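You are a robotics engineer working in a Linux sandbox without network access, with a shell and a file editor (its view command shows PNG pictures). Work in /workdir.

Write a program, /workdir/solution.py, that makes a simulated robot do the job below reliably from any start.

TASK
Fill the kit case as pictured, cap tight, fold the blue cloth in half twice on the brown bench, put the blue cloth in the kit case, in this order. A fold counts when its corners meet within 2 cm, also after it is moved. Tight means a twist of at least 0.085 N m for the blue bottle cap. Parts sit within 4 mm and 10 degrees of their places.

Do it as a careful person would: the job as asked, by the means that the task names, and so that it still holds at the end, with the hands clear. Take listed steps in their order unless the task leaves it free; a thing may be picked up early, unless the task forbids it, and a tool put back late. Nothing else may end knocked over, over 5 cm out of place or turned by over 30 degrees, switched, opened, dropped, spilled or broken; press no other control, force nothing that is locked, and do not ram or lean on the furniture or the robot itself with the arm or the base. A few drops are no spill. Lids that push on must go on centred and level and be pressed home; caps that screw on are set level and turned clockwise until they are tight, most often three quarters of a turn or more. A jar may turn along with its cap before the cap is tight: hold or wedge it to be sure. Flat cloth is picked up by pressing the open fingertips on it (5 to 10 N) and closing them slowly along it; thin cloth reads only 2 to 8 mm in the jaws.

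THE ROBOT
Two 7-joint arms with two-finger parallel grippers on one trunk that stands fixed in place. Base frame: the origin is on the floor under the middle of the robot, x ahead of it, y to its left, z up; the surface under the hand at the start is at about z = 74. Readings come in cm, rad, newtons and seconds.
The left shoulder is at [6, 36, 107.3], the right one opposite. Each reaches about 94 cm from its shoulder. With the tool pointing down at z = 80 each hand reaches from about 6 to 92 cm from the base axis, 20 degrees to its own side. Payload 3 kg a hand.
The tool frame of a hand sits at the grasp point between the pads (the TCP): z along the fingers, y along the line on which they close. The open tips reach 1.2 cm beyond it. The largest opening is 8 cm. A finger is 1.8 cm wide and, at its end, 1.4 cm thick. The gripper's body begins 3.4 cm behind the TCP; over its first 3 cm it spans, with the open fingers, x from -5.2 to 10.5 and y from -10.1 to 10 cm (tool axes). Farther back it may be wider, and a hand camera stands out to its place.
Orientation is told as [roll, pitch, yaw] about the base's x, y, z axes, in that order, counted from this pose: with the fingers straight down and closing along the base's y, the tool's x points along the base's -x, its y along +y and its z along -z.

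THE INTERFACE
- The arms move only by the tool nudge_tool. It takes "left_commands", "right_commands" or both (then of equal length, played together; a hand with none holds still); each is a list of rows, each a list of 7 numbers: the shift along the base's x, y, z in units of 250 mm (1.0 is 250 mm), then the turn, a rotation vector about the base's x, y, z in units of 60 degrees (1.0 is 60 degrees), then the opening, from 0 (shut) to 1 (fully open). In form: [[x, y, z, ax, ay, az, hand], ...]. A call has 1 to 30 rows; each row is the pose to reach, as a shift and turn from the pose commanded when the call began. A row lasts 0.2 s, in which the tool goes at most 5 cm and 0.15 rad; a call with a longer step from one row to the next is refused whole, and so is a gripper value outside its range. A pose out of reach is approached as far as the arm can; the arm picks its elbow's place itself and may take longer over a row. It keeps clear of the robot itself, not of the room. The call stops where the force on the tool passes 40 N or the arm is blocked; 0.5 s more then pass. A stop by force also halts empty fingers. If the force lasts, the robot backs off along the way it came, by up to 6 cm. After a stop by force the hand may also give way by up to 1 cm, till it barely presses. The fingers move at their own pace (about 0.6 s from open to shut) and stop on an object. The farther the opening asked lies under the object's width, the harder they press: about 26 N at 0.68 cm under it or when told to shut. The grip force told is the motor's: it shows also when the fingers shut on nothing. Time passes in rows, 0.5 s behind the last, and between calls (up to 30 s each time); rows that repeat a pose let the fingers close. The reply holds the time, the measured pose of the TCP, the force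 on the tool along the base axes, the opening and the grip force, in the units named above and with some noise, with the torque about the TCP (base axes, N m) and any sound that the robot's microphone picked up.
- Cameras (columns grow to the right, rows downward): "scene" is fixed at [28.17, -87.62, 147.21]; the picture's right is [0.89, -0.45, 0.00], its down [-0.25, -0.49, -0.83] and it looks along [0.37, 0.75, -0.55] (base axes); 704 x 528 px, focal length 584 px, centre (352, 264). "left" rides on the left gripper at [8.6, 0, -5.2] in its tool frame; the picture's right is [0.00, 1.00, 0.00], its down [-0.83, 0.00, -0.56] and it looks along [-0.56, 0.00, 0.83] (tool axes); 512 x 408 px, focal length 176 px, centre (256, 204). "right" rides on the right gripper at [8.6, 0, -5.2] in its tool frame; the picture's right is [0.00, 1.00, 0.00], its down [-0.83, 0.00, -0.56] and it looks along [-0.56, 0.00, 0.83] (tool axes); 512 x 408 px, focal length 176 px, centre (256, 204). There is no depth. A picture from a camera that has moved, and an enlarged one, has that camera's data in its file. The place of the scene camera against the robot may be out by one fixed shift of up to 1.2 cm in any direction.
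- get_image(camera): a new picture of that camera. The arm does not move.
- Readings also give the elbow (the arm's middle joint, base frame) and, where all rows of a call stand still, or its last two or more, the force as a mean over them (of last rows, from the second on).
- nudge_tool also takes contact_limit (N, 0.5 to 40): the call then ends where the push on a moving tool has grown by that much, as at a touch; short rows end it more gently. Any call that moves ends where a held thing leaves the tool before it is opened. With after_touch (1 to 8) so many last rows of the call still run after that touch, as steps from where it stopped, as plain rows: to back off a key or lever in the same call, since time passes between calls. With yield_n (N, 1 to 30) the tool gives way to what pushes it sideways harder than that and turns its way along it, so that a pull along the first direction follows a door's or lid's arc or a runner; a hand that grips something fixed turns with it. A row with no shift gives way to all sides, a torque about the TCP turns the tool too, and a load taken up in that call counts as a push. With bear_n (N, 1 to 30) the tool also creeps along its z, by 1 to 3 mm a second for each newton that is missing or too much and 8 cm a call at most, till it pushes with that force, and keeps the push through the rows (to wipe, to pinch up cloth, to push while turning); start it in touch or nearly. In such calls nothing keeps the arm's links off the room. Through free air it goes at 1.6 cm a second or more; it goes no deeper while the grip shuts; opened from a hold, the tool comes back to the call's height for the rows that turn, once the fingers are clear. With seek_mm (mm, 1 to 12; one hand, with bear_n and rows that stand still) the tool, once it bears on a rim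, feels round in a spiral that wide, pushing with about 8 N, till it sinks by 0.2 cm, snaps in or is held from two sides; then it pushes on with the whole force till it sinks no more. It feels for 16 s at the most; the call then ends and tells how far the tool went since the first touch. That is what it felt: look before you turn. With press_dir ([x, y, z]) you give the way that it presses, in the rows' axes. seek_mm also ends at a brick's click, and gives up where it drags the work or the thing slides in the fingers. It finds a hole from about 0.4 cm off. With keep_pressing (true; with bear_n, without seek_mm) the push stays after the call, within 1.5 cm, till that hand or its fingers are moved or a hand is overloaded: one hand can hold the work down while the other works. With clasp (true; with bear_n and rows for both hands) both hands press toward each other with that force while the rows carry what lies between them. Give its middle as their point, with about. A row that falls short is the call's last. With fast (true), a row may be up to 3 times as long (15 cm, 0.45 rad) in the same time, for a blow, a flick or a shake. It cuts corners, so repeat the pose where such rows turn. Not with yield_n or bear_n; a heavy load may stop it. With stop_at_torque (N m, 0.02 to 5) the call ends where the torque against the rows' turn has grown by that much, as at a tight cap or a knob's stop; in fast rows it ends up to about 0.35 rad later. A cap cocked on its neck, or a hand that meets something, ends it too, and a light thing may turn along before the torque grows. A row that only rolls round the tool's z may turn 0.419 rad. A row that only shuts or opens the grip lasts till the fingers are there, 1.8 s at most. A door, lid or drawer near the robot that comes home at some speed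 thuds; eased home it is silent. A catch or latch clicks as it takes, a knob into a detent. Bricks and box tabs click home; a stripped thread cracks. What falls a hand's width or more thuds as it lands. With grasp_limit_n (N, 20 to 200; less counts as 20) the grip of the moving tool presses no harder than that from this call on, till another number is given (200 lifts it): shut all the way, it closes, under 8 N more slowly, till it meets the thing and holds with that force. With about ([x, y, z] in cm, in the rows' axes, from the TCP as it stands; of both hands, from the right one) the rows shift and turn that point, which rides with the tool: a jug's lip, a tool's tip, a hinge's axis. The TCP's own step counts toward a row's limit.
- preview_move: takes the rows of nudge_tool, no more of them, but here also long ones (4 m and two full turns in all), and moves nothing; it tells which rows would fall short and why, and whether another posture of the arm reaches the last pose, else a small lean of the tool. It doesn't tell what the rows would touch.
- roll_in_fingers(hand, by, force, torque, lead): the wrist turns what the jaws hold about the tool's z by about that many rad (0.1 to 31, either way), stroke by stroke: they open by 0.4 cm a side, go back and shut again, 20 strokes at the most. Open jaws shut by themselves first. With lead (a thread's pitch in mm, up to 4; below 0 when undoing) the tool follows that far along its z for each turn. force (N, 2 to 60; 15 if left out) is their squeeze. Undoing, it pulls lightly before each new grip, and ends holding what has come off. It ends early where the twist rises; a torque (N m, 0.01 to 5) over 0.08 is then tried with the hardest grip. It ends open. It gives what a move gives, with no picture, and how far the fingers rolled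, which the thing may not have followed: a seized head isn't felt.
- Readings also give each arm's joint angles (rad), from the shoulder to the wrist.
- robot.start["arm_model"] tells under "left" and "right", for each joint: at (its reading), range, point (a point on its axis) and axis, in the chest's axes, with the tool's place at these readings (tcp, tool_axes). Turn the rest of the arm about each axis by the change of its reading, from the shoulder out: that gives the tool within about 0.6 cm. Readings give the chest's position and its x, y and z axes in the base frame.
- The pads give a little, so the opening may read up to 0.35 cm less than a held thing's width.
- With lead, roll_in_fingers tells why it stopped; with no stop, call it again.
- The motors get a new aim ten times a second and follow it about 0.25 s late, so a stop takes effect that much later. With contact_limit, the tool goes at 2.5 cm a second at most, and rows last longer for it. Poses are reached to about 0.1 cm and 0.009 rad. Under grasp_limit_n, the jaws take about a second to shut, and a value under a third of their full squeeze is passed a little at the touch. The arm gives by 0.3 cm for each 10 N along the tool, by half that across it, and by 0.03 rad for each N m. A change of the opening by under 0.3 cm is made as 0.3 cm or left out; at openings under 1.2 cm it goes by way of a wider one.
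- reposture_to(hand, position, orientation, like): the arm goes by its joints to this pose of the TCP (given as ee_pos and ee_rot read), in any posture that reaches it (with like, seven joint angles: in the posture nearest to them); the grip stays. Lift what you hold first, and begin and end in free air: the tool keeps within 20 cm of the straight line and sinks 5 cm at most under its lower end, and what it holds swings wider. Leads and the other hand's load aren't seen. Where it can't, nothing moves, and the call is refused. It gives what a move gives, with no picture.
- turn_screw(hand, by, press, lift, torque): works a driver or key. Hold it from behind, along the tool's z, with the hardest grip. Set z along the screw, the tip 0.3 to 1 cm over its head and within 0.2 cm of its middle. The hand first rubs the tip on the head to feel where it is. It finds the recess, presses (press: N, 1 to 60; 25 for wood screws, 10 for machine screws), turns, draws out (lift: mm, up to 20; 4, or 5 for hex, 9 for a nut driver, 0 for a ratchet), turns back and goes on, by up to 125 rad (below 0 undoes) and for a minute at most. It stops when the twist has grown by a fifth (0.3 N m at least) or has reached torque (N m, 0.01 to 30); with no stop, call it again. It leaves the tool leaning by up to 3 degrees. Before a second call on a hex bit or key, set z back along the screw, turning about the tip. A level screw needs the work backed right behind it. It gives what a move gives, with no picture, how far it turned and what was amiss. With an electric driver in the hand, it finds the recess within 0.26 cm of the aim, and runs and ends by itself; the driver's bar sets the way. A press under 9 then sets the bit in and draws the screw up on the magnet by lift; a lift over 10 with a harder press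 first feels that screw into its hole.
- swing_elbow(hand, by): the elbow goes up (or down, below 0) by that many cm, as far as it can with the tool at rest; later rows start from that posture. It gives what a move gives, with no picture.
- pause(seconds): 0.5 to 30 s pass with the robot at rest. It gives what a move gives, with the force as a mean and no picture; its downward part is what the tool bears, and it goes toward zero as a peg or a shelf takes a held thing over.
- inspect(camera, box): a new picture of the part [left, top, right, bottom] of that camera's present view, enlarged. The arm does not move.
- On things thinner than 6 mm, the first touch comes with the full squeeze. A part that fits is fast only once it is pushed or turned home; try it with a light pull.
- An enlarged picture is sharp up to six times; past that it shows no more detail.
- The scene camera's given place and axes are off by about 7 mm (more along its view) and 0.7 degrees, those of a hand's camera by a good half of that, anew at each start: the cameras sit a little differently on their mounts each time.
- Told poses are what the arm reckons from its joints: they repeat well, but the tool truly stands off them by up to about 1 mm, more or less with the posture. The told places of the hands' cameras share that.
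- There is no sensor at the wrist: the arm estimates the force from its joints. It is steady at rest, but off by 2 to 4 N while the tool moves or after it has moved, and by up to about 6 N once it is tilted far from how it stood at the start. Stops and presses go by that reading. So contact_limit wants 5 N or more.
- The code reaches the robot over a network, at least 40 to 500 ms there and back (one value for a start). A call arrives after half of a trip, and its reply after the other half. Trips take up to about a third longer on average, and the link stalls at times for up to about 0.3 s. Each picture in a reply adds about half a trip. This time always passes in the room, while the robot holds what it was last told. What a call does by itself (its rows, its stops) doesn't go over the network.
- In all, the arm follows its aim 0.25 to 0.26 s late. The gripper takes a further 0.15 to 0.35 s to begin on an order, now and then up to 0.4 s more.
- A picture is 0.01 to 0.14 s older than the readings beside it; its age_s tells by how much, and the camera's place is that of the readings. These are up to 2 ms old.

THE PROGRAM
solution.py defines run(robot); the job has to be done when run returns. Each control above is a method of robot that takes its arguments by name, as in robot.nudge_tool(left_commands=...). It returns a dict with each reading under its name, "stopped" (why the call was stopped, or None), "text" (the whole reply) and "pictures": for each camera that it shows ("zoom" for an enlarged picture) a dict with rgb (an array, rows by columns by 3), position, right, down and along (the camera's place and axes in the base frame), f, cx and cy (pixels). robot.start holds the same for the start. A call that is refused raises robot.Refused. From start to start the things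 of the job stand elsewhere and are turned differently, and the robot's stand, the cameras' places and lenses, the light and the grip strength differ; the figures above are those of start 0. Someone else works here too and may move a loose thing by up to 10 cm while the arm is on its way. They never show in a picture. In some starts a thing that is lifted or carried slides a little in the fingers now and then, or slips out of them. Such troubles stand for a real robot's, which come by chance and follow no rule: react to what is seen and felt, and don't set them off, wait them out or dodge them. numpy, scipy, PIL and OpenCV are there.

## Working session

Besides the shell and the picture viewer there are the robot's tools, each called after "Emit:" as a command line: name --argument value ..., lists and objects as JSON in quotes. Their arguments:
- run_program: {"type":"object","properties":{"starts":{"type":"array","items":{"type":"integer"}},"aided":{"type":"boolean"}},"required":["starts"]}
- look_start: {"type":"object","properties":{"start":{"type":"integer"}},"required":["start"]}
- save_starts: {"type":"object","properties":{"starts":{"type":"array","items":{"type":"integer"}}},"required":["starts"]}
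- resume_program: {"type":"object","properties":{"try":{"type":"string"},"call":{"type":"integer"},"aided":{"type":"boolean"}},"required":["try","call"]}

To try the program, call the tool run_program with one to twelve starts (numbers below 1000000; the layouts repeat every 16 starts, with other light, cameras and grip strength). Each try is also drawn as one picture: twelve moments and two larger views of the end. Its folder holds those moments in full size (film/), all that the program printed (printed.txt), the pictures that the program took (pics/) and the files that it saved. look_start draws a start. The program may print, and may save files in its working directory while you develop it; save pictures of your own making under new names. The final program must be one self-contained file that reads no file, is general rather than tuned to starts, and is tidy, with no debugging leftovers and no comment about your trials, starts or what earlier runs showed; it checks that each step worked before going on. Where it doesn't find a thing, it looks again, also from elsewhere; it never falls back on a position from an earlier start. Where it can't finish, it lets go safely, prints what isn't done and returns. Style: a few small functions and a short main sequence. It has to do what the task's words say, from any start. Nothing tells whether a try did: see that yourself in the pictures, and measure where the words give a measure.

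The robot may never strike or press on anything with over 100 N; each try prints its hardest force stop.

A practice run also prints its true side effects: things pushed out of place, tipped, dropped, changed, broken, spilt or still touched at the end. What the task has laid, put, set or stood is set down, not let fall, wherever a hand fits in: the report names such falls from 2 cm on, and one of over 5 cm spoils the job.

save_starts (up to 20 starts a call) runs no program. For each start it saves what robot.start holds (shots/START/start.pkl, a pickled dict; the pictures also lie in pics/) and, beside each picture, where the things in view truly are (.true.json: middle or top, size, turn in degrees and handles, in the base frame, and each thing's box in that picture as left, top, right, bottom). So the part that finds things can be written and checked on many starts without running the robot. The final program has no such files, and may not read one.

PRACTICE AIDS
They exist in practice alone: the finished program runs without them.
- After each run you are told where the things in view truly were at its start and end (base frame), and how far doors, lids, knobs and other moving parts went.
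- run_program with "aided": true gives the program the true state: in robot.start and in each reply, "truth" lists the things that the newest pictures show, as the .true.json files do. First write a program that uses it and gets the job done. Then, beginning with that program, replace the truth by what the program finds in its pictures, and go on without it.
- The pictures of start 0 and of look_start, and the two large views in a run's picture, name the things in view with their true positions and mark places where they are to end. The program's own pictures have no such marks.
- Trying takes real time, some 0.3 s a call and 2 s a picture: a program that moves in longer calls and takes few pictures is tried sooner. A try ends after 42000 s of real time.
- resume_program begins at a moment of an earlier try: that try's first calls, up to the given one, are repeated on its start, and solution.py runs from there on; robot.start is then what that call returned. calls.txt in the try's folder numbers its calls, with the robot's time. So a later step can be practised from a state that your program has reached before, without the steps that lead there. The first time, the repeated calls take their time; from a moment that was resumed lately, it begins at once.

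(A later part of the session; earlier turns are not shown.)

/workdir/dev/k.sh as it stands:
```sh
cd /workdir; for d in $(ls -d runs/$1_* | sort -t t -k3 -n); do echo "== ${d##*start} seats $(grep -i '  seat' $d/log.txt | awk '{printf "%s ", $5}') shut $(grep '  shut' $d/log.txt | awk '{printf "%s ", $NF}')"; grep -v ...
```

Emit:
run_program --starts '[11,13,224]' --aided true

```text
start 11: the program ran to its end; ended at 102 s after 61 calls; force stops 0; side effects: none; picture: runs/066_start11/film.png
truly, at the start (base frame, cm): silver dip bottle middle [42.0, 29.3, 77.6], turned -95.0 degrees; red polish pot middle [34.4, 24.6, 76.1], turned -80.0 degrees; round brush middle [64.6, 17.7, 79.2], turned 72.0 degrees; blue bottle cap middle [47.8, 33.0, 74.8], turned 84.0 degrees; white pot lid middle [54.4, 28.5, 74.5], turned -67.0 degrees; blue cloth middle [46.6, -3.7, 74.0], its own corners [[29.9, 10.9, 74.1], [32.0, -19.3, 74.1], [62.3, -17.8, 74.1], [60.2, 12.4, 74.1]], 100% lying open; brown bench top [59.0, -2.0, 74.0], turned -90.0 degrees; kit case top [41.0, -32.0, 74.4], turned -90.0 degrees; care kit leaflet middle [78.2, -11.0, 87.3], turned -97.0 degrees; brush block middle [64.6, 17.7, 75.2], turned -108.0 degrees; kit case middle [44.0, -32.0, 75.5], turned -90.0 degrees
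truly, at the end (base frame, cm): silver dip bottle middle [42.0, 29.3, 77.6], turned -95.0 degrees; red polish pot middle [34.4, 24.6, 76.1], turned -80.0 degrees; round brush middle [64.6, 17.7, 79.2], turned 72.0 degrees; blue bottle cap middle [47.8, 33.0, 74.8], turned 84.0 degrees; white pot lid middle [54.4, 28.4, 74.5], turned -67.0 degrees; blue cloth middle [46.6, -3.7, 74.0], its own corners [[29.9, 10.9, 74.1], [32.0, -19.3, 74.1], [62.3, -17.8, 74.1], [60.2, 12.4, 74.1]], 100% lying open; brown bench top [59.0, -2.0, 74.0], turned -90.0 degrees; kit case top [41.0, -32.0, 74.4], turned -90.0 degrees; brush block middle [64.6, 17.7, 75.2], turned -108.0 degrees; kit case middle [44.0, -32.0, 75.5], turned -90.0 degrees

start 13: the program ran to its end; ended at 119 s after 70 calls; force stops 0; side effects: none; picture: runs/066_start13/film.png
truly, at the start (base frame, cm): silver dip bottle middle [49.0, 33.3, 77.6], turned 43.0 degrees; red polish pot middle [53.9, 23.8, 76.1], turned -135.0 degrees; round brush middle [63.9, 19.2, 79.2], turned 95.0 degrees; blue bottle cap middle [47.2, 21.2, 74.8], turned 39.0 degrees; white pot lid middle [64.6, 34.8, 74.5], turned 169.0 degrees; blue cloth middle [57.0, -3.2, 74.0], its own corners [[39.2, 10.1, 74.1], [43.6, -19.8, 74.1], [73.7, -16.0, 74.1], [69.4, 13.9, 74.1]], 100% lying open; brown bench top [69.0, -2.0, 74.0], turned -90.0 degrees; kit case top [51.0, -32.0, 74.4], turned -90.0 degrees; kit case middle [54.0, -32.0, 75.5], turned -90.0 degrees; brush block middle [63.9, 19.2, 75.2], turned -85.0 degrees
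truly, at the end (base frame, cm): silver dip bottle middle [49.0, 33.3, 77.6], turned 43.0 degrees; red polish pot middle [53.9, 23.8, 76.1], turned -136.0 degrees; round brush middle [63.9, 19.2, 79.2], turned 95.0 degrees; blue bottle cap middle [47.2, 21.1, 74.8], turned 39.0 degrees; white pot lid middle [74.2, 35.7, 74.5], turned 175.0 degrees; blue cloth middle [57.0, -3.2, 74.0], its own corners [[39.2, 10.1, 74.1], [43.6, -19.8, 74.1], [73.7, -16.0, 74.1], [69.4, 13.9, 74.1]], 100% lying open; brown bench top [69.0, -2.0, 74.0], turned -90.0 degrees; kit case top [51.0, -32.0, 74.4], turned -90.0 degrees; brush block middle [63.9, 19.2, 75.2], turned -85.0 degrees; kit case middle [54.0, -32.0, 75.5], turned -90.0 degrees; care kit leaflet middle [88.5, 1.6, 87.3], turned -79.0 degrees

start 224: the program ran to its end; ended at 119 s after 66 calls; force stops 0; side effects: none; picture: runs/066_start224/film.png
truly, at the start (base frame, cm): silver dip bottle middle [71.6, 45.4, 77.6], turned 162.0 degrees; red polish pot middle [42.6, 40.7, 76.1], turned 57.0 degrees; round brush middle [70.7, 36.9, 79.2], turned 89.0 degrees; blue bottle cap middle [42.3, 31.1, 74.8], turned 29.0 degrees; white pot lid middle [52.5, 33.1, 74.5], turned 79.0 degrees; blue cloth middle [51.8, 6.5, 74.0], its own corners [[35.5, 21.6, 74.1], [36.8, -8.7, 74.1], [67.1, -8.0, 74.1], [65.9, 22.3, 74.1]], 100% lying open; brown bench top [64.0, 8.0, 74.0], turned -90.0 degrees; kit case top [46.0, -22.0, 74.4], turned -90.0 degrees; kit case middle [49.0, -22.0, 75.5], turned -90.0 degrees; brush block middle [70.7, 36.9, 75.2], turned -91.0 degrees; care kit leaflet middle [84.4, -3.9, 87.3], turned -85.0 degrees
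truly, at the end (base frame, cm): silver dip bottle middle [71.6, 45.4, 77.6], turned 162.0 degrees; red polish pot middle [42.6, 40.7, 76.1], turned 57.0 degrees; round brush middle [70.7, 36.9, 79.2], turned 89.0 degrees; blue bottle cap middle [42.2, 31.1, 74.8], turned 29.0 degrees; white pot lid middle [52.5, 33.2, 74.5], turned 79.0 degrees; blue cloth middle [51.8, 6.5, 74.0], its own corners [[35.5, 21.6, 74.1], [36.8, -8.7, 74.1], [67.1, -8.0, 74.1], [65.9, 22.3, 74.1]], 100% lying open; brown bench top [64.0, 8.0, 74.0], turned -90.0 degrees; kit case top [46.0, -22.0, 74.4], turned -90.0 degrees; brush block middle [70.7, 36.9, 75.2], turned -91.0 degrees
```

```bash
cd /workdir; sh dev/k.sh 066
```

```text
== 11 seats  shut 
  ud #36 cap False 0.02 False 0 [0.75 0.74 0.75 0.75 0.76 0.76 0.75 0.71]
FAILED '>' not supported between instances of 'list' and 'float' cap [47.8, 33.0, 74.8] tilt 0 yaw 84.0
  ud #44 lid False 0.02 False 0 [2.12 2.13 2.15 2.17 2.18 2.19 2.18 2.18]
FAILED '>' not supported between instances of 'list' and 'float' lid [54.4, 28.4, 74.5] tilt 0 yaw -67.0
  ud #55 pot False 0.03 False 0 [1.78 1.77 1.78 1.77 1.75 0.74 0.63 0.58]
FAILED '>' not supported between instances of 'list' and 'float' pot [34.4, 24.6, 76.2] tilt 0 yaw -80.0
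== 13 seats  shut 
  ud #41 cap False 0.02 False 0 [0.74 0.74 0.74 0.74 0.74 0.75 0.74 0.71]
FAILED '>' not supported between instances of 'list' and 'float' cap [47.2, 21.2, 74.8] tilt 0 yaw 39.0
  ud #50 lid False 0.01 False 0 [2.29 2.29 2.29 2.29 2.29 2.29 2.29 2.29]
FAILED the lid is not in the fingers lid [74.2, 35.7, 74.5] tilt 0 yaw 175.0
  ud #61 pot False 0.02 False 0 [2.01 2.01 2.01 2.01 2.02 0.9  0.77 0.71]
FAILED '>' not supported between instances of 'list' and 'float' pot [53.9, 23.8, 76.2] tilt 0 yaw -136.0
== 224 seats  shut 
search #33 brush [1.11 0.05]
  ud #35 cap False 0.01 False 0 [0.72 0.73 0.73 0.73 0.73 0.74 0.73 0.69]
FAILED '>' not supported between instances of 'list' and 'float' cap [42.2, 31.1, 74.8] tilt 0 yaw 29.0
  ud #47 lid False 0.01 False 0 [2.26 2.27 2.27 2.29 2.29 2.29 2.29 2.29]
FAILED '>' not supported between instances of 'list' and 'float' lid [52.5, 33.2, 74.5] tilt 0 yaw 79.0
  ud #57 pot False 0.01 False 0 [1.77 1.77 1.76 1.76 1.76 0.72 0.67 0.64]
FAILED '>' not supported between instances of 'list' and 'float' pot [42.6, 40.7, 76.2] tilt 0 yaw 57.0
```

```bash
cd /workdir && wc -l src/*.py dev/*.py && cat src/a_head.py src/b_see.py
```

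```text
   107 src/a_head.py
   218 src/b_see.py
   143 src/c_rig.py
   433 src/d_kit.py
   194 src/e_cloth.py
    13 src/z_main.py
    32 dev/col.py
    10 dev/dbc.py
    52 dev/dbg.py
    69 dev/e1.py
     5 dev/e10.py
     5 dev/e11.py
    16 dev/e12.py
    21 dev/e13.py
    18 dev/e14.py
    18 dev/e15.py
    29 dev/e2.py
    85 dev/e3.py
    54 dev/e4.py
    21 dev/e5.py
     5 dev/e6.py
     9 dev/e7.py
     9 dev/e8.py
     9 dev/e9.py
   179 dev/e_cloth_v1.py
    29 dev/e_head.py
    46 dev/f1.py
    40 dev/f2.py
    42 dev/f3.py
    26 dev/f4.py
    26 dev/f5.py
    79 dev/f6.py
    10 dev/film.py
    15 dev/g1.py
   118 dev/g2.py
    11 dev/grid.py
    11 dev/h0.py
    14 dev/h1.py
    22 dev/h2.py
    20 dev/h3.py
     9 dev/last.py
     7 dev/lastn.py
    80 dev/lib0.py
    13 dev/multi.py
    11 dev/o1.py
    25 dev/o2.py
    26 dev/o3.py
    19 dev/o4.py
    16 dev/o5.py
    19 dev/o6.py
    12 dev/o7.py
    19 dev/off.py
    14 dev/pp.py
    59 dev/r1.py
     6 dev/sh.py
    17 dev/sheet.py
     4 dev/sub.py
    15 dev/t1.py
    35 dev/t2.py
    21 dev/t3.py
     9 dev/t4.py
    25 dev/t5.py
     9 dev/ta.py
    11 dev/table.py
    10 dev/v.py
    13 dev/vis.py
  2767 total
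"""Fill the care kit case, fold the blue cloth twice and lay it in the case.

Lengths are in cm and angles in degrees, in the base frame, unless a name says otherwise.
"""
from collections import namedtuple
from contextlib import suppress
from itertools import product

import cv2
import numpy as np
from scipy.optimize import least_squares
from scipy.spatial.distance import cdist
from scipy.spatial.transform import Rotation

X, Y, Z = np.eye(3)
SIDE = {"left": 1, "right": -1}
BENCH, FLOOR, RIM = 74.0, 74.4, 77.0  # heights of the bench top and of the case's floor and rim
TIP = 1.2                             # fingertips beyond the tool point
HOVER = 89.0                          # tool height for close looks and for travel


class Failed(Exception):
    """A step could not be done."""


class Slipped(Failed):
    """A step went wrong in a way that a new attempt can mend."""


# ---------------------------------------------------------------- geometry

def unit(v):
    return v / np.linalg.norm(v)


def at(p, z):
    return np.array([p[0], p[1], z], float)


def gap(p, q):
    return np.hypot(p[0] - q[0], p[1] - q[1])


def way(angle):
    return np.array([np.cos(np.radians(angle)), np.sin(np.radians(angle)), 0.0])


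def bearing(v):
    return np.degrees(np.arctan2(v[1], v[0]))


def spin(axis, angle):
    return Rotation.from_rotvec(np.radians(angle) * axis)


def facing(yaw):
    """Fingers straight down, the camera looking along way(yaw), the jaws closing across it."""
    return spin(Z, yaw) * spin(Y, 180)


def pitch(direction, angle):
    """The turn that tips what is upright toward this direction."""
    return spin(np.cross(Z, direction), angle)


def shoulder(hand):
    return np.array([6.0, 36.0 * SIDE[hand], 0.0])


def azimuth(hand, p):
    return bearing(p - shoulder(hand))


def within_reach(hand, p):
    """The nearest point that is neither too near the shoulder nor too far from it."""
    away = at(p, 0) - shoulder(hand)
    return at(shoulder(hand) + unit(away) * np.clip(np.linalg.norm(away), 30, 82), p[2])


def lathe(*rings):
    """Points on a round body, given as (height, radius) pairs."""
    return np.array([z * Z + r * way(a) for z, r in rings for a in range(0, 360, 10)])


def block(dx, dy, low, high):
    return np.array([(x, y, z) for x in (-dx, dx) for y in (-dy, dy) for z in (low, high)])


# grip: height of the tool point over the foot; shape: the piece of the thing that has the colour.
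Thing = namedtuple("Thing", "width height grip colour shape")
THINGS = {
    "bottle": Thing(3.4, 7.2, 4.4, "white", lathe((4.65, 1.78), (5.05, 1.75), (7.25, 0.92))),
    "cap": Thing(2.45, 1.6, 1.45, "navy", lathe((0.0, 1.21), (1.55, 1.26))),
    "pot": Thing(3.9, 4.3, 4.05, "red", lathe((0.1, 1.99), (3.7, 2.0), (4.3, 1.8))),
    "lid": Thing(4.0, 1.0, 1.4, "white", lathe((0.15, 2.06), (1.02, 2.07))),
    "brush": Thing(1.25, 9.4, 6.5, "black", lathe((7.05, 0.59), (8.7, 0.74), (9.25, 0.58))),
    "foam": Thing(6.0, 2.8, None, "slate", block(2.95, 10.28, 0.4, 2.8)),
}
# Colours along the axis, as (colour, heights), that tell which way a fallen part points.
TAILS = {"bottle": (("white", (0.4, 0.8)), ("blue", (1.8, 2.5, 3.2, 3.9))),
         "brush": (("orange", (0.6, 1.5, 2.5, 3.5, 4.5, 5.2)),)}
# Half circles that show from the side: (height, radius, 0 for the near half or 180 for the far one, colour within).
EDGES = {"bottle": ((0.1, 1.7, 0, "white"), (1.77, 1.72, 0, "blue"), (4.55, 1.72, 0, "white")),
         "cap": ((0.03, 1.22, 0, "navy"), (1.62, 1.22, 180, "navy")),
         "pot": ((0.05, 1.95, 0, "red"), (3.55, 1.95, 0, "red"), (4.37, 1.7, 0, "red"), (4.33, 1.75, 180, "red")),
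         "lid": ((0.0, 2.0, 0, "white"), (1.03, 2.0, 180, "white")),
         "brush": ((0.0, 0.5, 0, "orange"), (6.0, 0.57, 0, "black"), (7.2, 0.6, 0, "black"), (9.4, 0.55, 180, "black"))}


# ---------------------------------------------------------------- seeing

RAYS = np.array([way(a)[:2] for a in range(0, 360, 15)]).T


def neutral(rgb):
    """What grey looks like to this camera: the gripper's body if it shows, else as reckoned from the bench's brown."""
    body = np.log(np.median(rgb[-20:-4, 150:360], (0, 1)) + 2)
    tones = np.log(cv2.blur(np.float32(rgb[:255, 96:416]), (5, 5)) + 2).reshape(-1, 3)
    tones = tones[(tones @ (1, 0, -1) > 0.2) & (abs(tones @ (1, -2, 1) + 0.05) < 0.13)]
    warm = tones @ (1, 0, -1)
    reckoned = np.median(tones[abs(warm - np.percentile(warm, 75)) < 0.08], 0) + (0.28, 0.51, 0.76) if len(warm) > 999 else body
    return np.exp(body if np.ptp(body - reckoned) < 0.06 else reckoned)


class View:
    """One picture with its camera; colours are taken relative to grey."""

    def __init__(self, picture, grey, mount):
        self.f, self.centre = picture["f"], np.array([picture["cx"], picture["cy"]])
        self.told = np.array(picture["position"]), np.array([picture[k] for k in ("right", "down", "along")])
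        self.remount(mount)
        rgb = (cv2.GaussianBlur(np.float32(picture["rgb"]), (0, 0), 0.9) + 2) / grey
        red, green, blue = np.moveaxis(np.log(rgb), 2, 0)
        self.warm, self.purple = red - blue, red + blue - 2 * green
        self.brown = (self.warm > 0.3) & (abs(self.purple) < 0.13)
        self.light = rgb[..., 1] / (np.median(rgb[self.brown, 1]) if self.brown.mean() > 0.05 else 0.55)
        self.tone = np.log(self.light) + 0.5j * self.warm
        self.masks = self.classify()

    def remount(self, mount):
        """Apply a correction (shift, then turn in degrees) given in the camera's own axes."""
        self.eye = self.told[0] + mount[:3] @ self.told[1]
        self.axes = Rotation.from_rotvec(np.radians(mount[3:])).as_matrix() @ self.told[1]

    def pixel(self, points):
        local = (points - self.eye) @ self.axes.T
        return self.centre + self.f * local[..., :2] / np.maximum(local[..., 2:], 1e-3)

    def point(self, pixels, z):
        ray = (pixels - self.centre) / self.f @ self.axes[:2] + self.axes[2]
        return self.eye + ray * (z - self.eye[2]) / np.minimum(ray[..., 2:], -1e-3)

    def sample(self, layer, points):
        """The layer's values at these points; nan outside the picture."""
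        u, v = np.moveaxis(np.floor(self.pixel(points)).astype(int), -1, 0)
        inside = (u >= 0) & (v >= 0) & (u < layer.shape[1]) & (v < layer.shape[0])
        return np.where(inside, layer[v * inside, u * inside], np.nan)

    def classify(self):
        warm, purple, light = self.warm, self.purple, self.light
        return {"white": (warm > -0.2) & (warm < 0.27) & (light > 0.9) & (purple < 0.07),
                "black": (warm > -0.3) & (warm < 0.22) & (light < 1.15),
                "slate": (warm > -0.25) & (warm + 0.2 * light < 0.21),
                "navy": (warm < -0.05) & (purple > 0.04) & (light < 1.1),
                "blue": (warm < -0.15) & (purple > -0.3),
                "orange": (warm > 0.64) & (purple < 0.15),
                "red": (warm > 0.05) & ((purple > 0.22) | (purple > 0.07) & (light > 1.3))}

    def outlines(self, colour):
        """The convex outline of each patch of this colour, as evenly spaced pixels."""
        size = 3 + 2 * int((0.3 if colour == "slate" else 0.1) * self.f / (self.eye[2] - BENCH))
        disc = cv2.getStructuringElement(cv2.MORPH_ELLIPSE, (size, size))
        mask = np.uint8(self.masks[colour])
        mask = cv2.morphologyEx(mask, cv2.MORPH_CLOSE if colour == "red" else cv2.MORPH_OPEN, disc)
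        for contour in cv2.findContours(mask, cv2.RETR_LIST, cv2.CHAIN_APPROX_SIMPLE)[0]:
            if cv2.contourArea(contour, oriented=True) < -15:
                hull = cv2.convexHull(contour)[:, 0] + 0.5
                run = np.cumsum(np.linalg.norm(hull - np.roll(hull, 1, 0), axis=1))
                even = np.linspace(0, run[-1], 80, endpoint=False)
                yield np.stack([np.interp(even, run, c, period=run[-1]) for c in hull.T], 1)

    def grain(self, points):
        """The size of a pixel at these points, in cm."""
        return (points.mean(0) - self.eye) @ self.axes[2] / self.f

    def excess(self, outline, points):
        """How far the outline reaches beyond the points' silhouette, in each direction."""
        return ((outline @ RAYS).max(0) - (self.pixel(points) @ RAYS).max(0)) * self.grain(points)

    def misfit(self, outline, points):
        """How far each point of the outline lies outside the points' silhouette."""
        pixels = self.pixel(points)
        hull = pixels[cv2.convexHull(np.float32(pixels), returnPoints=False)[:, 0]]
        normals = (np.roll(hull, -1, 0) - hull) @ [[0, -1], [1, 0]]
        normals /= np.linalg.norm(normals, axis=1, keepdims=True) + 1e-12
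        return (outline @ normals.T - (hull * normals).sum(1)).max(1) * self.grain(points)


# place: the middle of the foot, on the surface; yaw: for a lying part, the way from its foot to its top.
Sighting = namedtuple("Sighting", "error place yaw lying view outline")


def posed(points, place, yaw, lying=False):
    if lying:
        points = spin(Y, 90).apply(points) + points[:, 0].max() * Z
    return spin(Z, yaw).apply(points) + place


def fit(view, name, outline, level=BENCH, heading=None):
    """The pose that best explains the outline: upright, or lying along the heading."""
    shape, lying, yaw = THINGS[name].shape, heading is not None, heading or 0
    middle = posed(shape, level * Z, yaw, lying).mean(0)
    flat = view.point(outline, middle[2])
    start = at((flat.min(0) + flat.max(0)) / 2 - middle, level)
    if abs(view.excess(outline, posed(shape, start, yaw, lying)).mean()) > 0.15 * THINGS[name].width + 0.2:
        return None
    best = least_squares(lambda p: np.r_[view.misfit(outline, posed(shape, at(p, level), yaw + p[2], lying)),
                                         p[2] * (1 if name in TAILS else 0.002)], at(start, 0), loss="soft_l1", f_scale=0.05)
    return Sighting(np.percentile(abs(best.fun), 70), at(best.x, level), yaw + best.x[2], lying, view, outline)


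def headings(view, name, outline, level):
    """The ways in which a fallen part with this outline may point."""
    if name not in TAILS:
        return range(0, 360, 60)
    shape, ways = THINGS[name].shape, np.array([way(a) for a in range(0, 360, 2)])
    head = view.point(outline.mean(0), level + shape[:, 0].max())
    votes = np.mean([np.mean([view.sample(view.masks[colour], head + (z - shape[:, 2].mean()) * ways) == 1 for z in heights], 0)
                     for colour, heights in TAILS[name]], 0)
    return [bearing(ways[votes > 0.7].sum(0))] if votes.max() > 0.7 else []


def plausible(name, seen):
    """Does the outline fit, has it bench or cloth around it, and is a blue label there only on the bottle?"""
    view, thing = seen.view, THINGS[name]
    distance = np.linalg.norm(seen.place - view.eye)
    if seen.error > 0.06 + 0.004 * distance + 0.04 * thing.shape[:, 1].max() or distance > 65:
        return False
    middle = seen.outline.mean(0)
    if name == "brush" and view.sample(view.masks["black"], view.point(middle, BENCH)) != 1:
        return False
    if name == "foam" or seen.lying and name in TAILS:
        return True
    label = view.sample(view.masks["blue"], seen.place + lathe((2, 1.6), (3, 1.6))) == 1
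    spokes = seen.outline - middle
    ring = view.point(seen.outline + spokes * (0.1 + 2.5 / np.linalg.norm(spokes, axis=1, keepdims=True)), BENCH)
    ground = view.sample(view.brown | (view.warm < -0.3) & (view.purple < 0.12), ring) == 1
    return ground.mean() > 0.45 and label.mean() > 0.1 if name == "bottle" else ground.mean() > 0.7


def sightings(view, name, level=BENCH):
    """For each patch that may be the thing, its likeliest pose."""
    for outline in view.outlines(THINGS[name].colour):
        fits = [fit(view, name, outline, level)]
        if name in TAILS or name != "foam" and not (fits[0] and fits[0].error < 0.04):
            fits += [fit(view, name, outline, level, heading) for heading in headings(view, name, outline, level)]
        fits = [seen for seen in fits if seen and plausible(name, seen)]
        if fits:
            yield min(fits, key=lambda seen: seen.error + 0.03 * seen.lying)


def upside_down(name, seen):
    """Is the middle of the part's upper face too dark against its rim?"""
    view, thing = seen.view, THINGS[name]
    middle, rim = (np.median(view.sample(view.light, seen.place + lathe((thing.height, k * thing.width)))) for k in (0.25, 0.46))
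    return not seen.lying and middle < rim * {"cap": 0.8, "pot": 1.35}.get(name, 0)


def spot(view, name, near=None, level=BENCH):
    """The best sighting of the thing in this view, or None."""
    return min(sightings(view, name, level), default=None,
               key=lambda seen: seen.error + (0 if near is None else 0.02 * gap(seen.place, near)))


def lattice(a, b):
    return np.array([i * a + j * b for i in range(-6, 7) for j in range(-6, 7)])


def match(view, edges, pivot, offsets, tilts=(0,)):
    """Of these offsets of a body's foot from the pivot, and tilts about it toward the camera, where its edges show best."""
    toward, scores = bearing(view.eye - pivot), np.zeros((len(tilts), len(offsets)))
    for score, tilt in zip(scores, tilts):
        turn = pitch(way(toward), tilt)
        for height, radius, side, colour in edges:
            spokes = turn.apply([way(toward + side + a) for a in range(-72, 73, 8)])
            arcs = pivot + turn.apply(offsets + height * Z)[:, None] + radius * spokes
            step = sum(np.sign(d) * view.sample(view.tone, arcs + d * spokes) for d in (-0.1, -0.06, -0.02, 0.02, 0.06, 0.1)) / 3
            within, beyond = (view.sample(view.masks[colour], arcs + d * spokes) == 1 if colour else 1 for d in (-0.2, 0.2))
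            score += (np.nan_to_num(np.tanh(2 * abs(step))) * (0.3 + 0.7 * within) + 0.3 * (within > beyond)).mean(1) / len(edges)
        score -= min(abs(tilt), 15) / 300
    i, j = np.unravel_index(scores.argmax(), scores.shape)
    return offsets[j], tilts[i], scores.max()


def see_seat(view, edges, place):
    """Where the upright thing with these edges stands near the place, and how clearly it shows."""
    for step in (0.08, 0.015):
        offset, _, score = match(view, edges, place, lattice(step * X, step * Y))
        place = place + offset
    return place, score


def see_held(view, name, grip, foot):
    """Where the foot of the held part is, and how far the part has swung in the fingers toward the camera."""
    toward, edges = unit(at(view.eye - grip, 0)), EDGES[name]
    offset, tilt, _ = match(view, edges, grip, foot - grip - np.outer(np.arange(-0.5, 3.5, 0.08), Z), range(-50, 51))
    offset, tilt, score = match(view, edges, grip, offset + lattice(0.02 * Z, 0.025 * np.cross(Z, toward)), tilt + np.linspace(-2, 2, 13))
    if score < 0.3:
        return foot, None
    seen = grip + pitch(toward, tilt).apply(offset)
    return view.point(view.pixel(seen), foot[2]) if abs(seen[2] - foot[2]) < 0.3 else seen, tilt


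def solve_mount(name, seen):
    """The camera correction that makes several sightings of one thing agree, and what misfit is left."""
    def residuals(p):
        mount, place, yaw, stretch, blur = p[:6], at(p[6:8], BENCH), p[8], p[9:11], p[11]
        points = posed(THINGS[name].shape * (1 + at(stretch, 0)), place, yaw)
        for s in seen:
            s.view.remount(mount)
        misfits = [s.view.misfit(s.outline, points) + blur * s.view.grain(points) for s in seen]
        return np.r_[np.concatenate(misfits), 0.08 * mount, yaw / 100, 2 * stretch]
    start = np.r_[np.zeros(6), seen[0].place[:2], seen[0].yaw, np.zeros(3)]
    best = least_squares(residuals, start, loss="soft_l1", f_scale=0.03)
    return best.x[:6], np.percentile(abs(best.fun), 85)
```

```bash
cd /workdir && cat src/c_rig.py
```

```text
# ---------------------------------------------------------------- the robot

LENS, LENS_AXES = (8.6, 0, -5.2), np.array([(0, 1, 0), (-0.83, 0, -0.56), (-0.56, 0, 0.83)])  # hand camera, in tool axes


class Rig:
    """Moves the hands to poses in the base frame and takes pictures with their cameras."""

    def __init__(self, robot):
        self.robot, self.state = robot, robot.start
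        self.aim = {hand: (*self.pose(hand), 8.0) for hand in SIDE}
        self.sounds = ""
        self.mount = {hand: np.zeros(6) for hand in SIDE}
        self.grey = {hand: neutral(robot.start["pictures"][hand]["rgb"]) for hand in SIDE}

    def pose(self, hand):
        turn = Rotation.from_euler("xyz", self.state[hand + "_ee_rot"]) * facing(0)
        return np.array(self.state[hand + "_ee_pos"]), turn

    def yaw(self, hand):
        """The hand's yaw, within the turn that its wrist has."""
        least = azimuth(hand, self.aim[hand][0]) - 135
        return least + (bearing(self.aim[hand][1].apply(Y)) - 90 - least) % 360

    def width(self, hand):
        return self.state[hand + "_width"]

    def sync(self, hand):
        """Take the measured pose as the commanded one; true while the hand presses on nothing."""
        self.aim[hand] = (*self.pose(hand), self.aim[hand][2])

    def move(self, paths, step=4.5, turn=0.14, rows=1, hold=0, **options):
        """Lead each hand through its (position, rotation, opening) points; None keeps a value. Tells of a stop."""
        tracks = {hand: [self.aim[hand]] for hand in paths}
        for points in zip(*paths.values()):
            legs = [(t[-1], [a if b is None else b for a, b in zip(t[-1], point)])
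                    for t, point in zip(tracks.values(), points)]
            count = int(np.ceil(max(max(rows, np.linalg.norm(b[0] - a[0]) / step, (b[1] * a[1].inv()).magnitude() / turn)
                                    for a, b in legs)))
            for track, (a, b) in zip(tracks.values(), legs):
                swing = (b[1] * a[1].inv()).as_rotvec()
                track += [(a[0] + k * (b[0] - a[0]), Rotation.from_rotvec(k * swing) * a[1], a[2] + k * (b[2] - a[2]))
                          for k in np.arange(1, count + 1) / count]
        tracks = {hand: track[1:] + track[-1:] * hold for hand, track in tracks.items()}
        for first in range(0, max(map(len, tracks.values())), 30):
            stopped = self.play({hand: track[first:first + 30] for hand, track in tracks.items()}, options)
            if stopped:
                return stopped
        return ""

    def play(self, tracks, options):
        commands = {}
        for hand, track in tracks.items():
            origin, turned, _ = self.aim[hand]
            commands[hand + "_commands"] = [
                np.r_[(p - origin) / 25, (r * turned.inv()).as_rotvec() * 3 / np.pi, np.clip(o / 8, 0, 1)].tolist()
                for p, r, o in track]
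            self.aim[hand] = track[-1]
        self.state = self.robot.nudge_tool(**commands, **options)
        self.sounds += "".join(line for line in self.state["text"].splitlines() if line.startswith("heard"))
        short = "out of reach" in self.state["text"] and any(np.linalg.norm(self.pose(h)[0] - self.aim[h][0]) > 0.7 for h in tracks)
        if self.state["stopped"] or "out of reach" in self.state["text"]:
            for hand in tracks:
                self.sync(hand)
        return self.state["stopped"] or ("out of reach" if short else "")

    def go(self, hand, position=None, rotation=None, opening=None, **options):
        return self.move({hand: [(position, rotation, opening)]}, **options)

    def travel(self, hand, position, yaw, opening=None):
        """Through free air: up first, then across, then down."""
        self.sync(hand)
        start = self.aim[hand][0]
        high = max(start[2], position[2])
        self.move({hand: [(at(start, max(start[2], min(high, HOVER))), None, None),
                          (within_reach(hand, at((start + position) / 2, high)), facing((self.yaw(hand) + yaw) / 2), None),
                          (at(position, max(position[2], min(high, HOVER + 4))), facing(yaw), opening),
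                          (position, None, None)]}, step=3.5)

    def settle(self, hand, position, rotation):
        """Take out what the last move left of the way to this pose."""
        for _ in range(4):
            self.sync(hand)
            error = self.aim[hand][0] - position + 4 * (self.aim[hand][1].apply(Z) - rotation.apply(Z))
            if np.linalg.norm(error) < 0.035 or self.go(hand, position, rotation, step=1):
                break

    def withdraw(self):
        """Open the fingers a little and lift both hands clear."""
        for hand in SIDE:
            self.sync(hand)
            position = self.aim[hand][0]
            if position[2] < HOVER:
                self.go(hand, opening=min(8, self.width(hand) + 1.5))
                self.go(hand, at(position, HOVER), step=2)

    def wandered(self, hand):
        return abs(self.state[hand + "_joint angles"][2]) > 0.5

    def choose(self, hand):
        """Leave the bench to this hand."""
        for each in SIDE:
            if each != hand or self.wandered(each):
                self.park(each)

    def park(self, hand):
        """Take the hand out of the other's way, and bring its elbow back up if it has wandered."""
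        rest = at(shoulder(hand) + 38 * X + 23 * SIDE[hand] * Y, 100)
        if gap(rest, self.aim[hand][0]) > 1:
            self.travel(hand, rest, 0, 8)
        if self.wandered(hand):
            turn = np.radians(azimuth(hand, rest))
            with suppress(self.robot.Refused):
                self.state = self.robot.reposture_to(hand=hand, position=rest.tolist(), orientation=[0, 0, 0],
                                                     like=[turn, -0.2, 0, 2.5, 0, 0.85, turn])
            self.sync(hand)

    def look(self, hand, target=None, half=7.0):
        """An enlarged picture: around the target, or else of all that lies short of the fingers."""
        box = [96, 0, 416, 255]
        if target is not None:
            position, rotation = self.pose(hand)
            ray = LENS_AXES @ (rotation.inv().apply(target - position) - LENS) - self.mount[hand][:3]
            u, v, w = self.robot.start["pictures"][hand]["f"] * at(ray, half) / max(ray[2], 5)
            w = np.clip(w, 43, 255)
            u, v = np.clip(256 + u, w, 512 - w), np.clip(204 + v, 0.797 * w, 408 - 0.797 * w)
            box = [int(u - w), int(v - 0.797 * w), int(u + w), int(v + 0.797 * w)]
        return View(self.robot.inspect(camera=hand, box=box)["pictures"]["zoom"], self.grey[hand], self.mount[hand])

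    def calibrate(self, hand, name, place, stations):
        """Find how the hand's camera really sits by looking at one thing from stations (yaw, ahead, height)."""
        seen = []
        for yaw, ahead, z in stations:
            yaw = max(yaw, azimuth(hand, place) - 100)
            self.travel(hand, within_reach(hand, at(place + ahead * way(yaw), z)), yaw, 8)
            seen.append(spot(self.look(hand, None if name == "foam" else place + 2 * Z), name, place))
        seen = [s for s in seen if s and not s.lying]
        mount, misfit = solve_mount(name, seen) if len(seen) > 2 else (None, np.inf)
        if misfit < 0.15:
            self.mount[hand] = mount
        return misfit < 0.15 and len(seen) > 3
```

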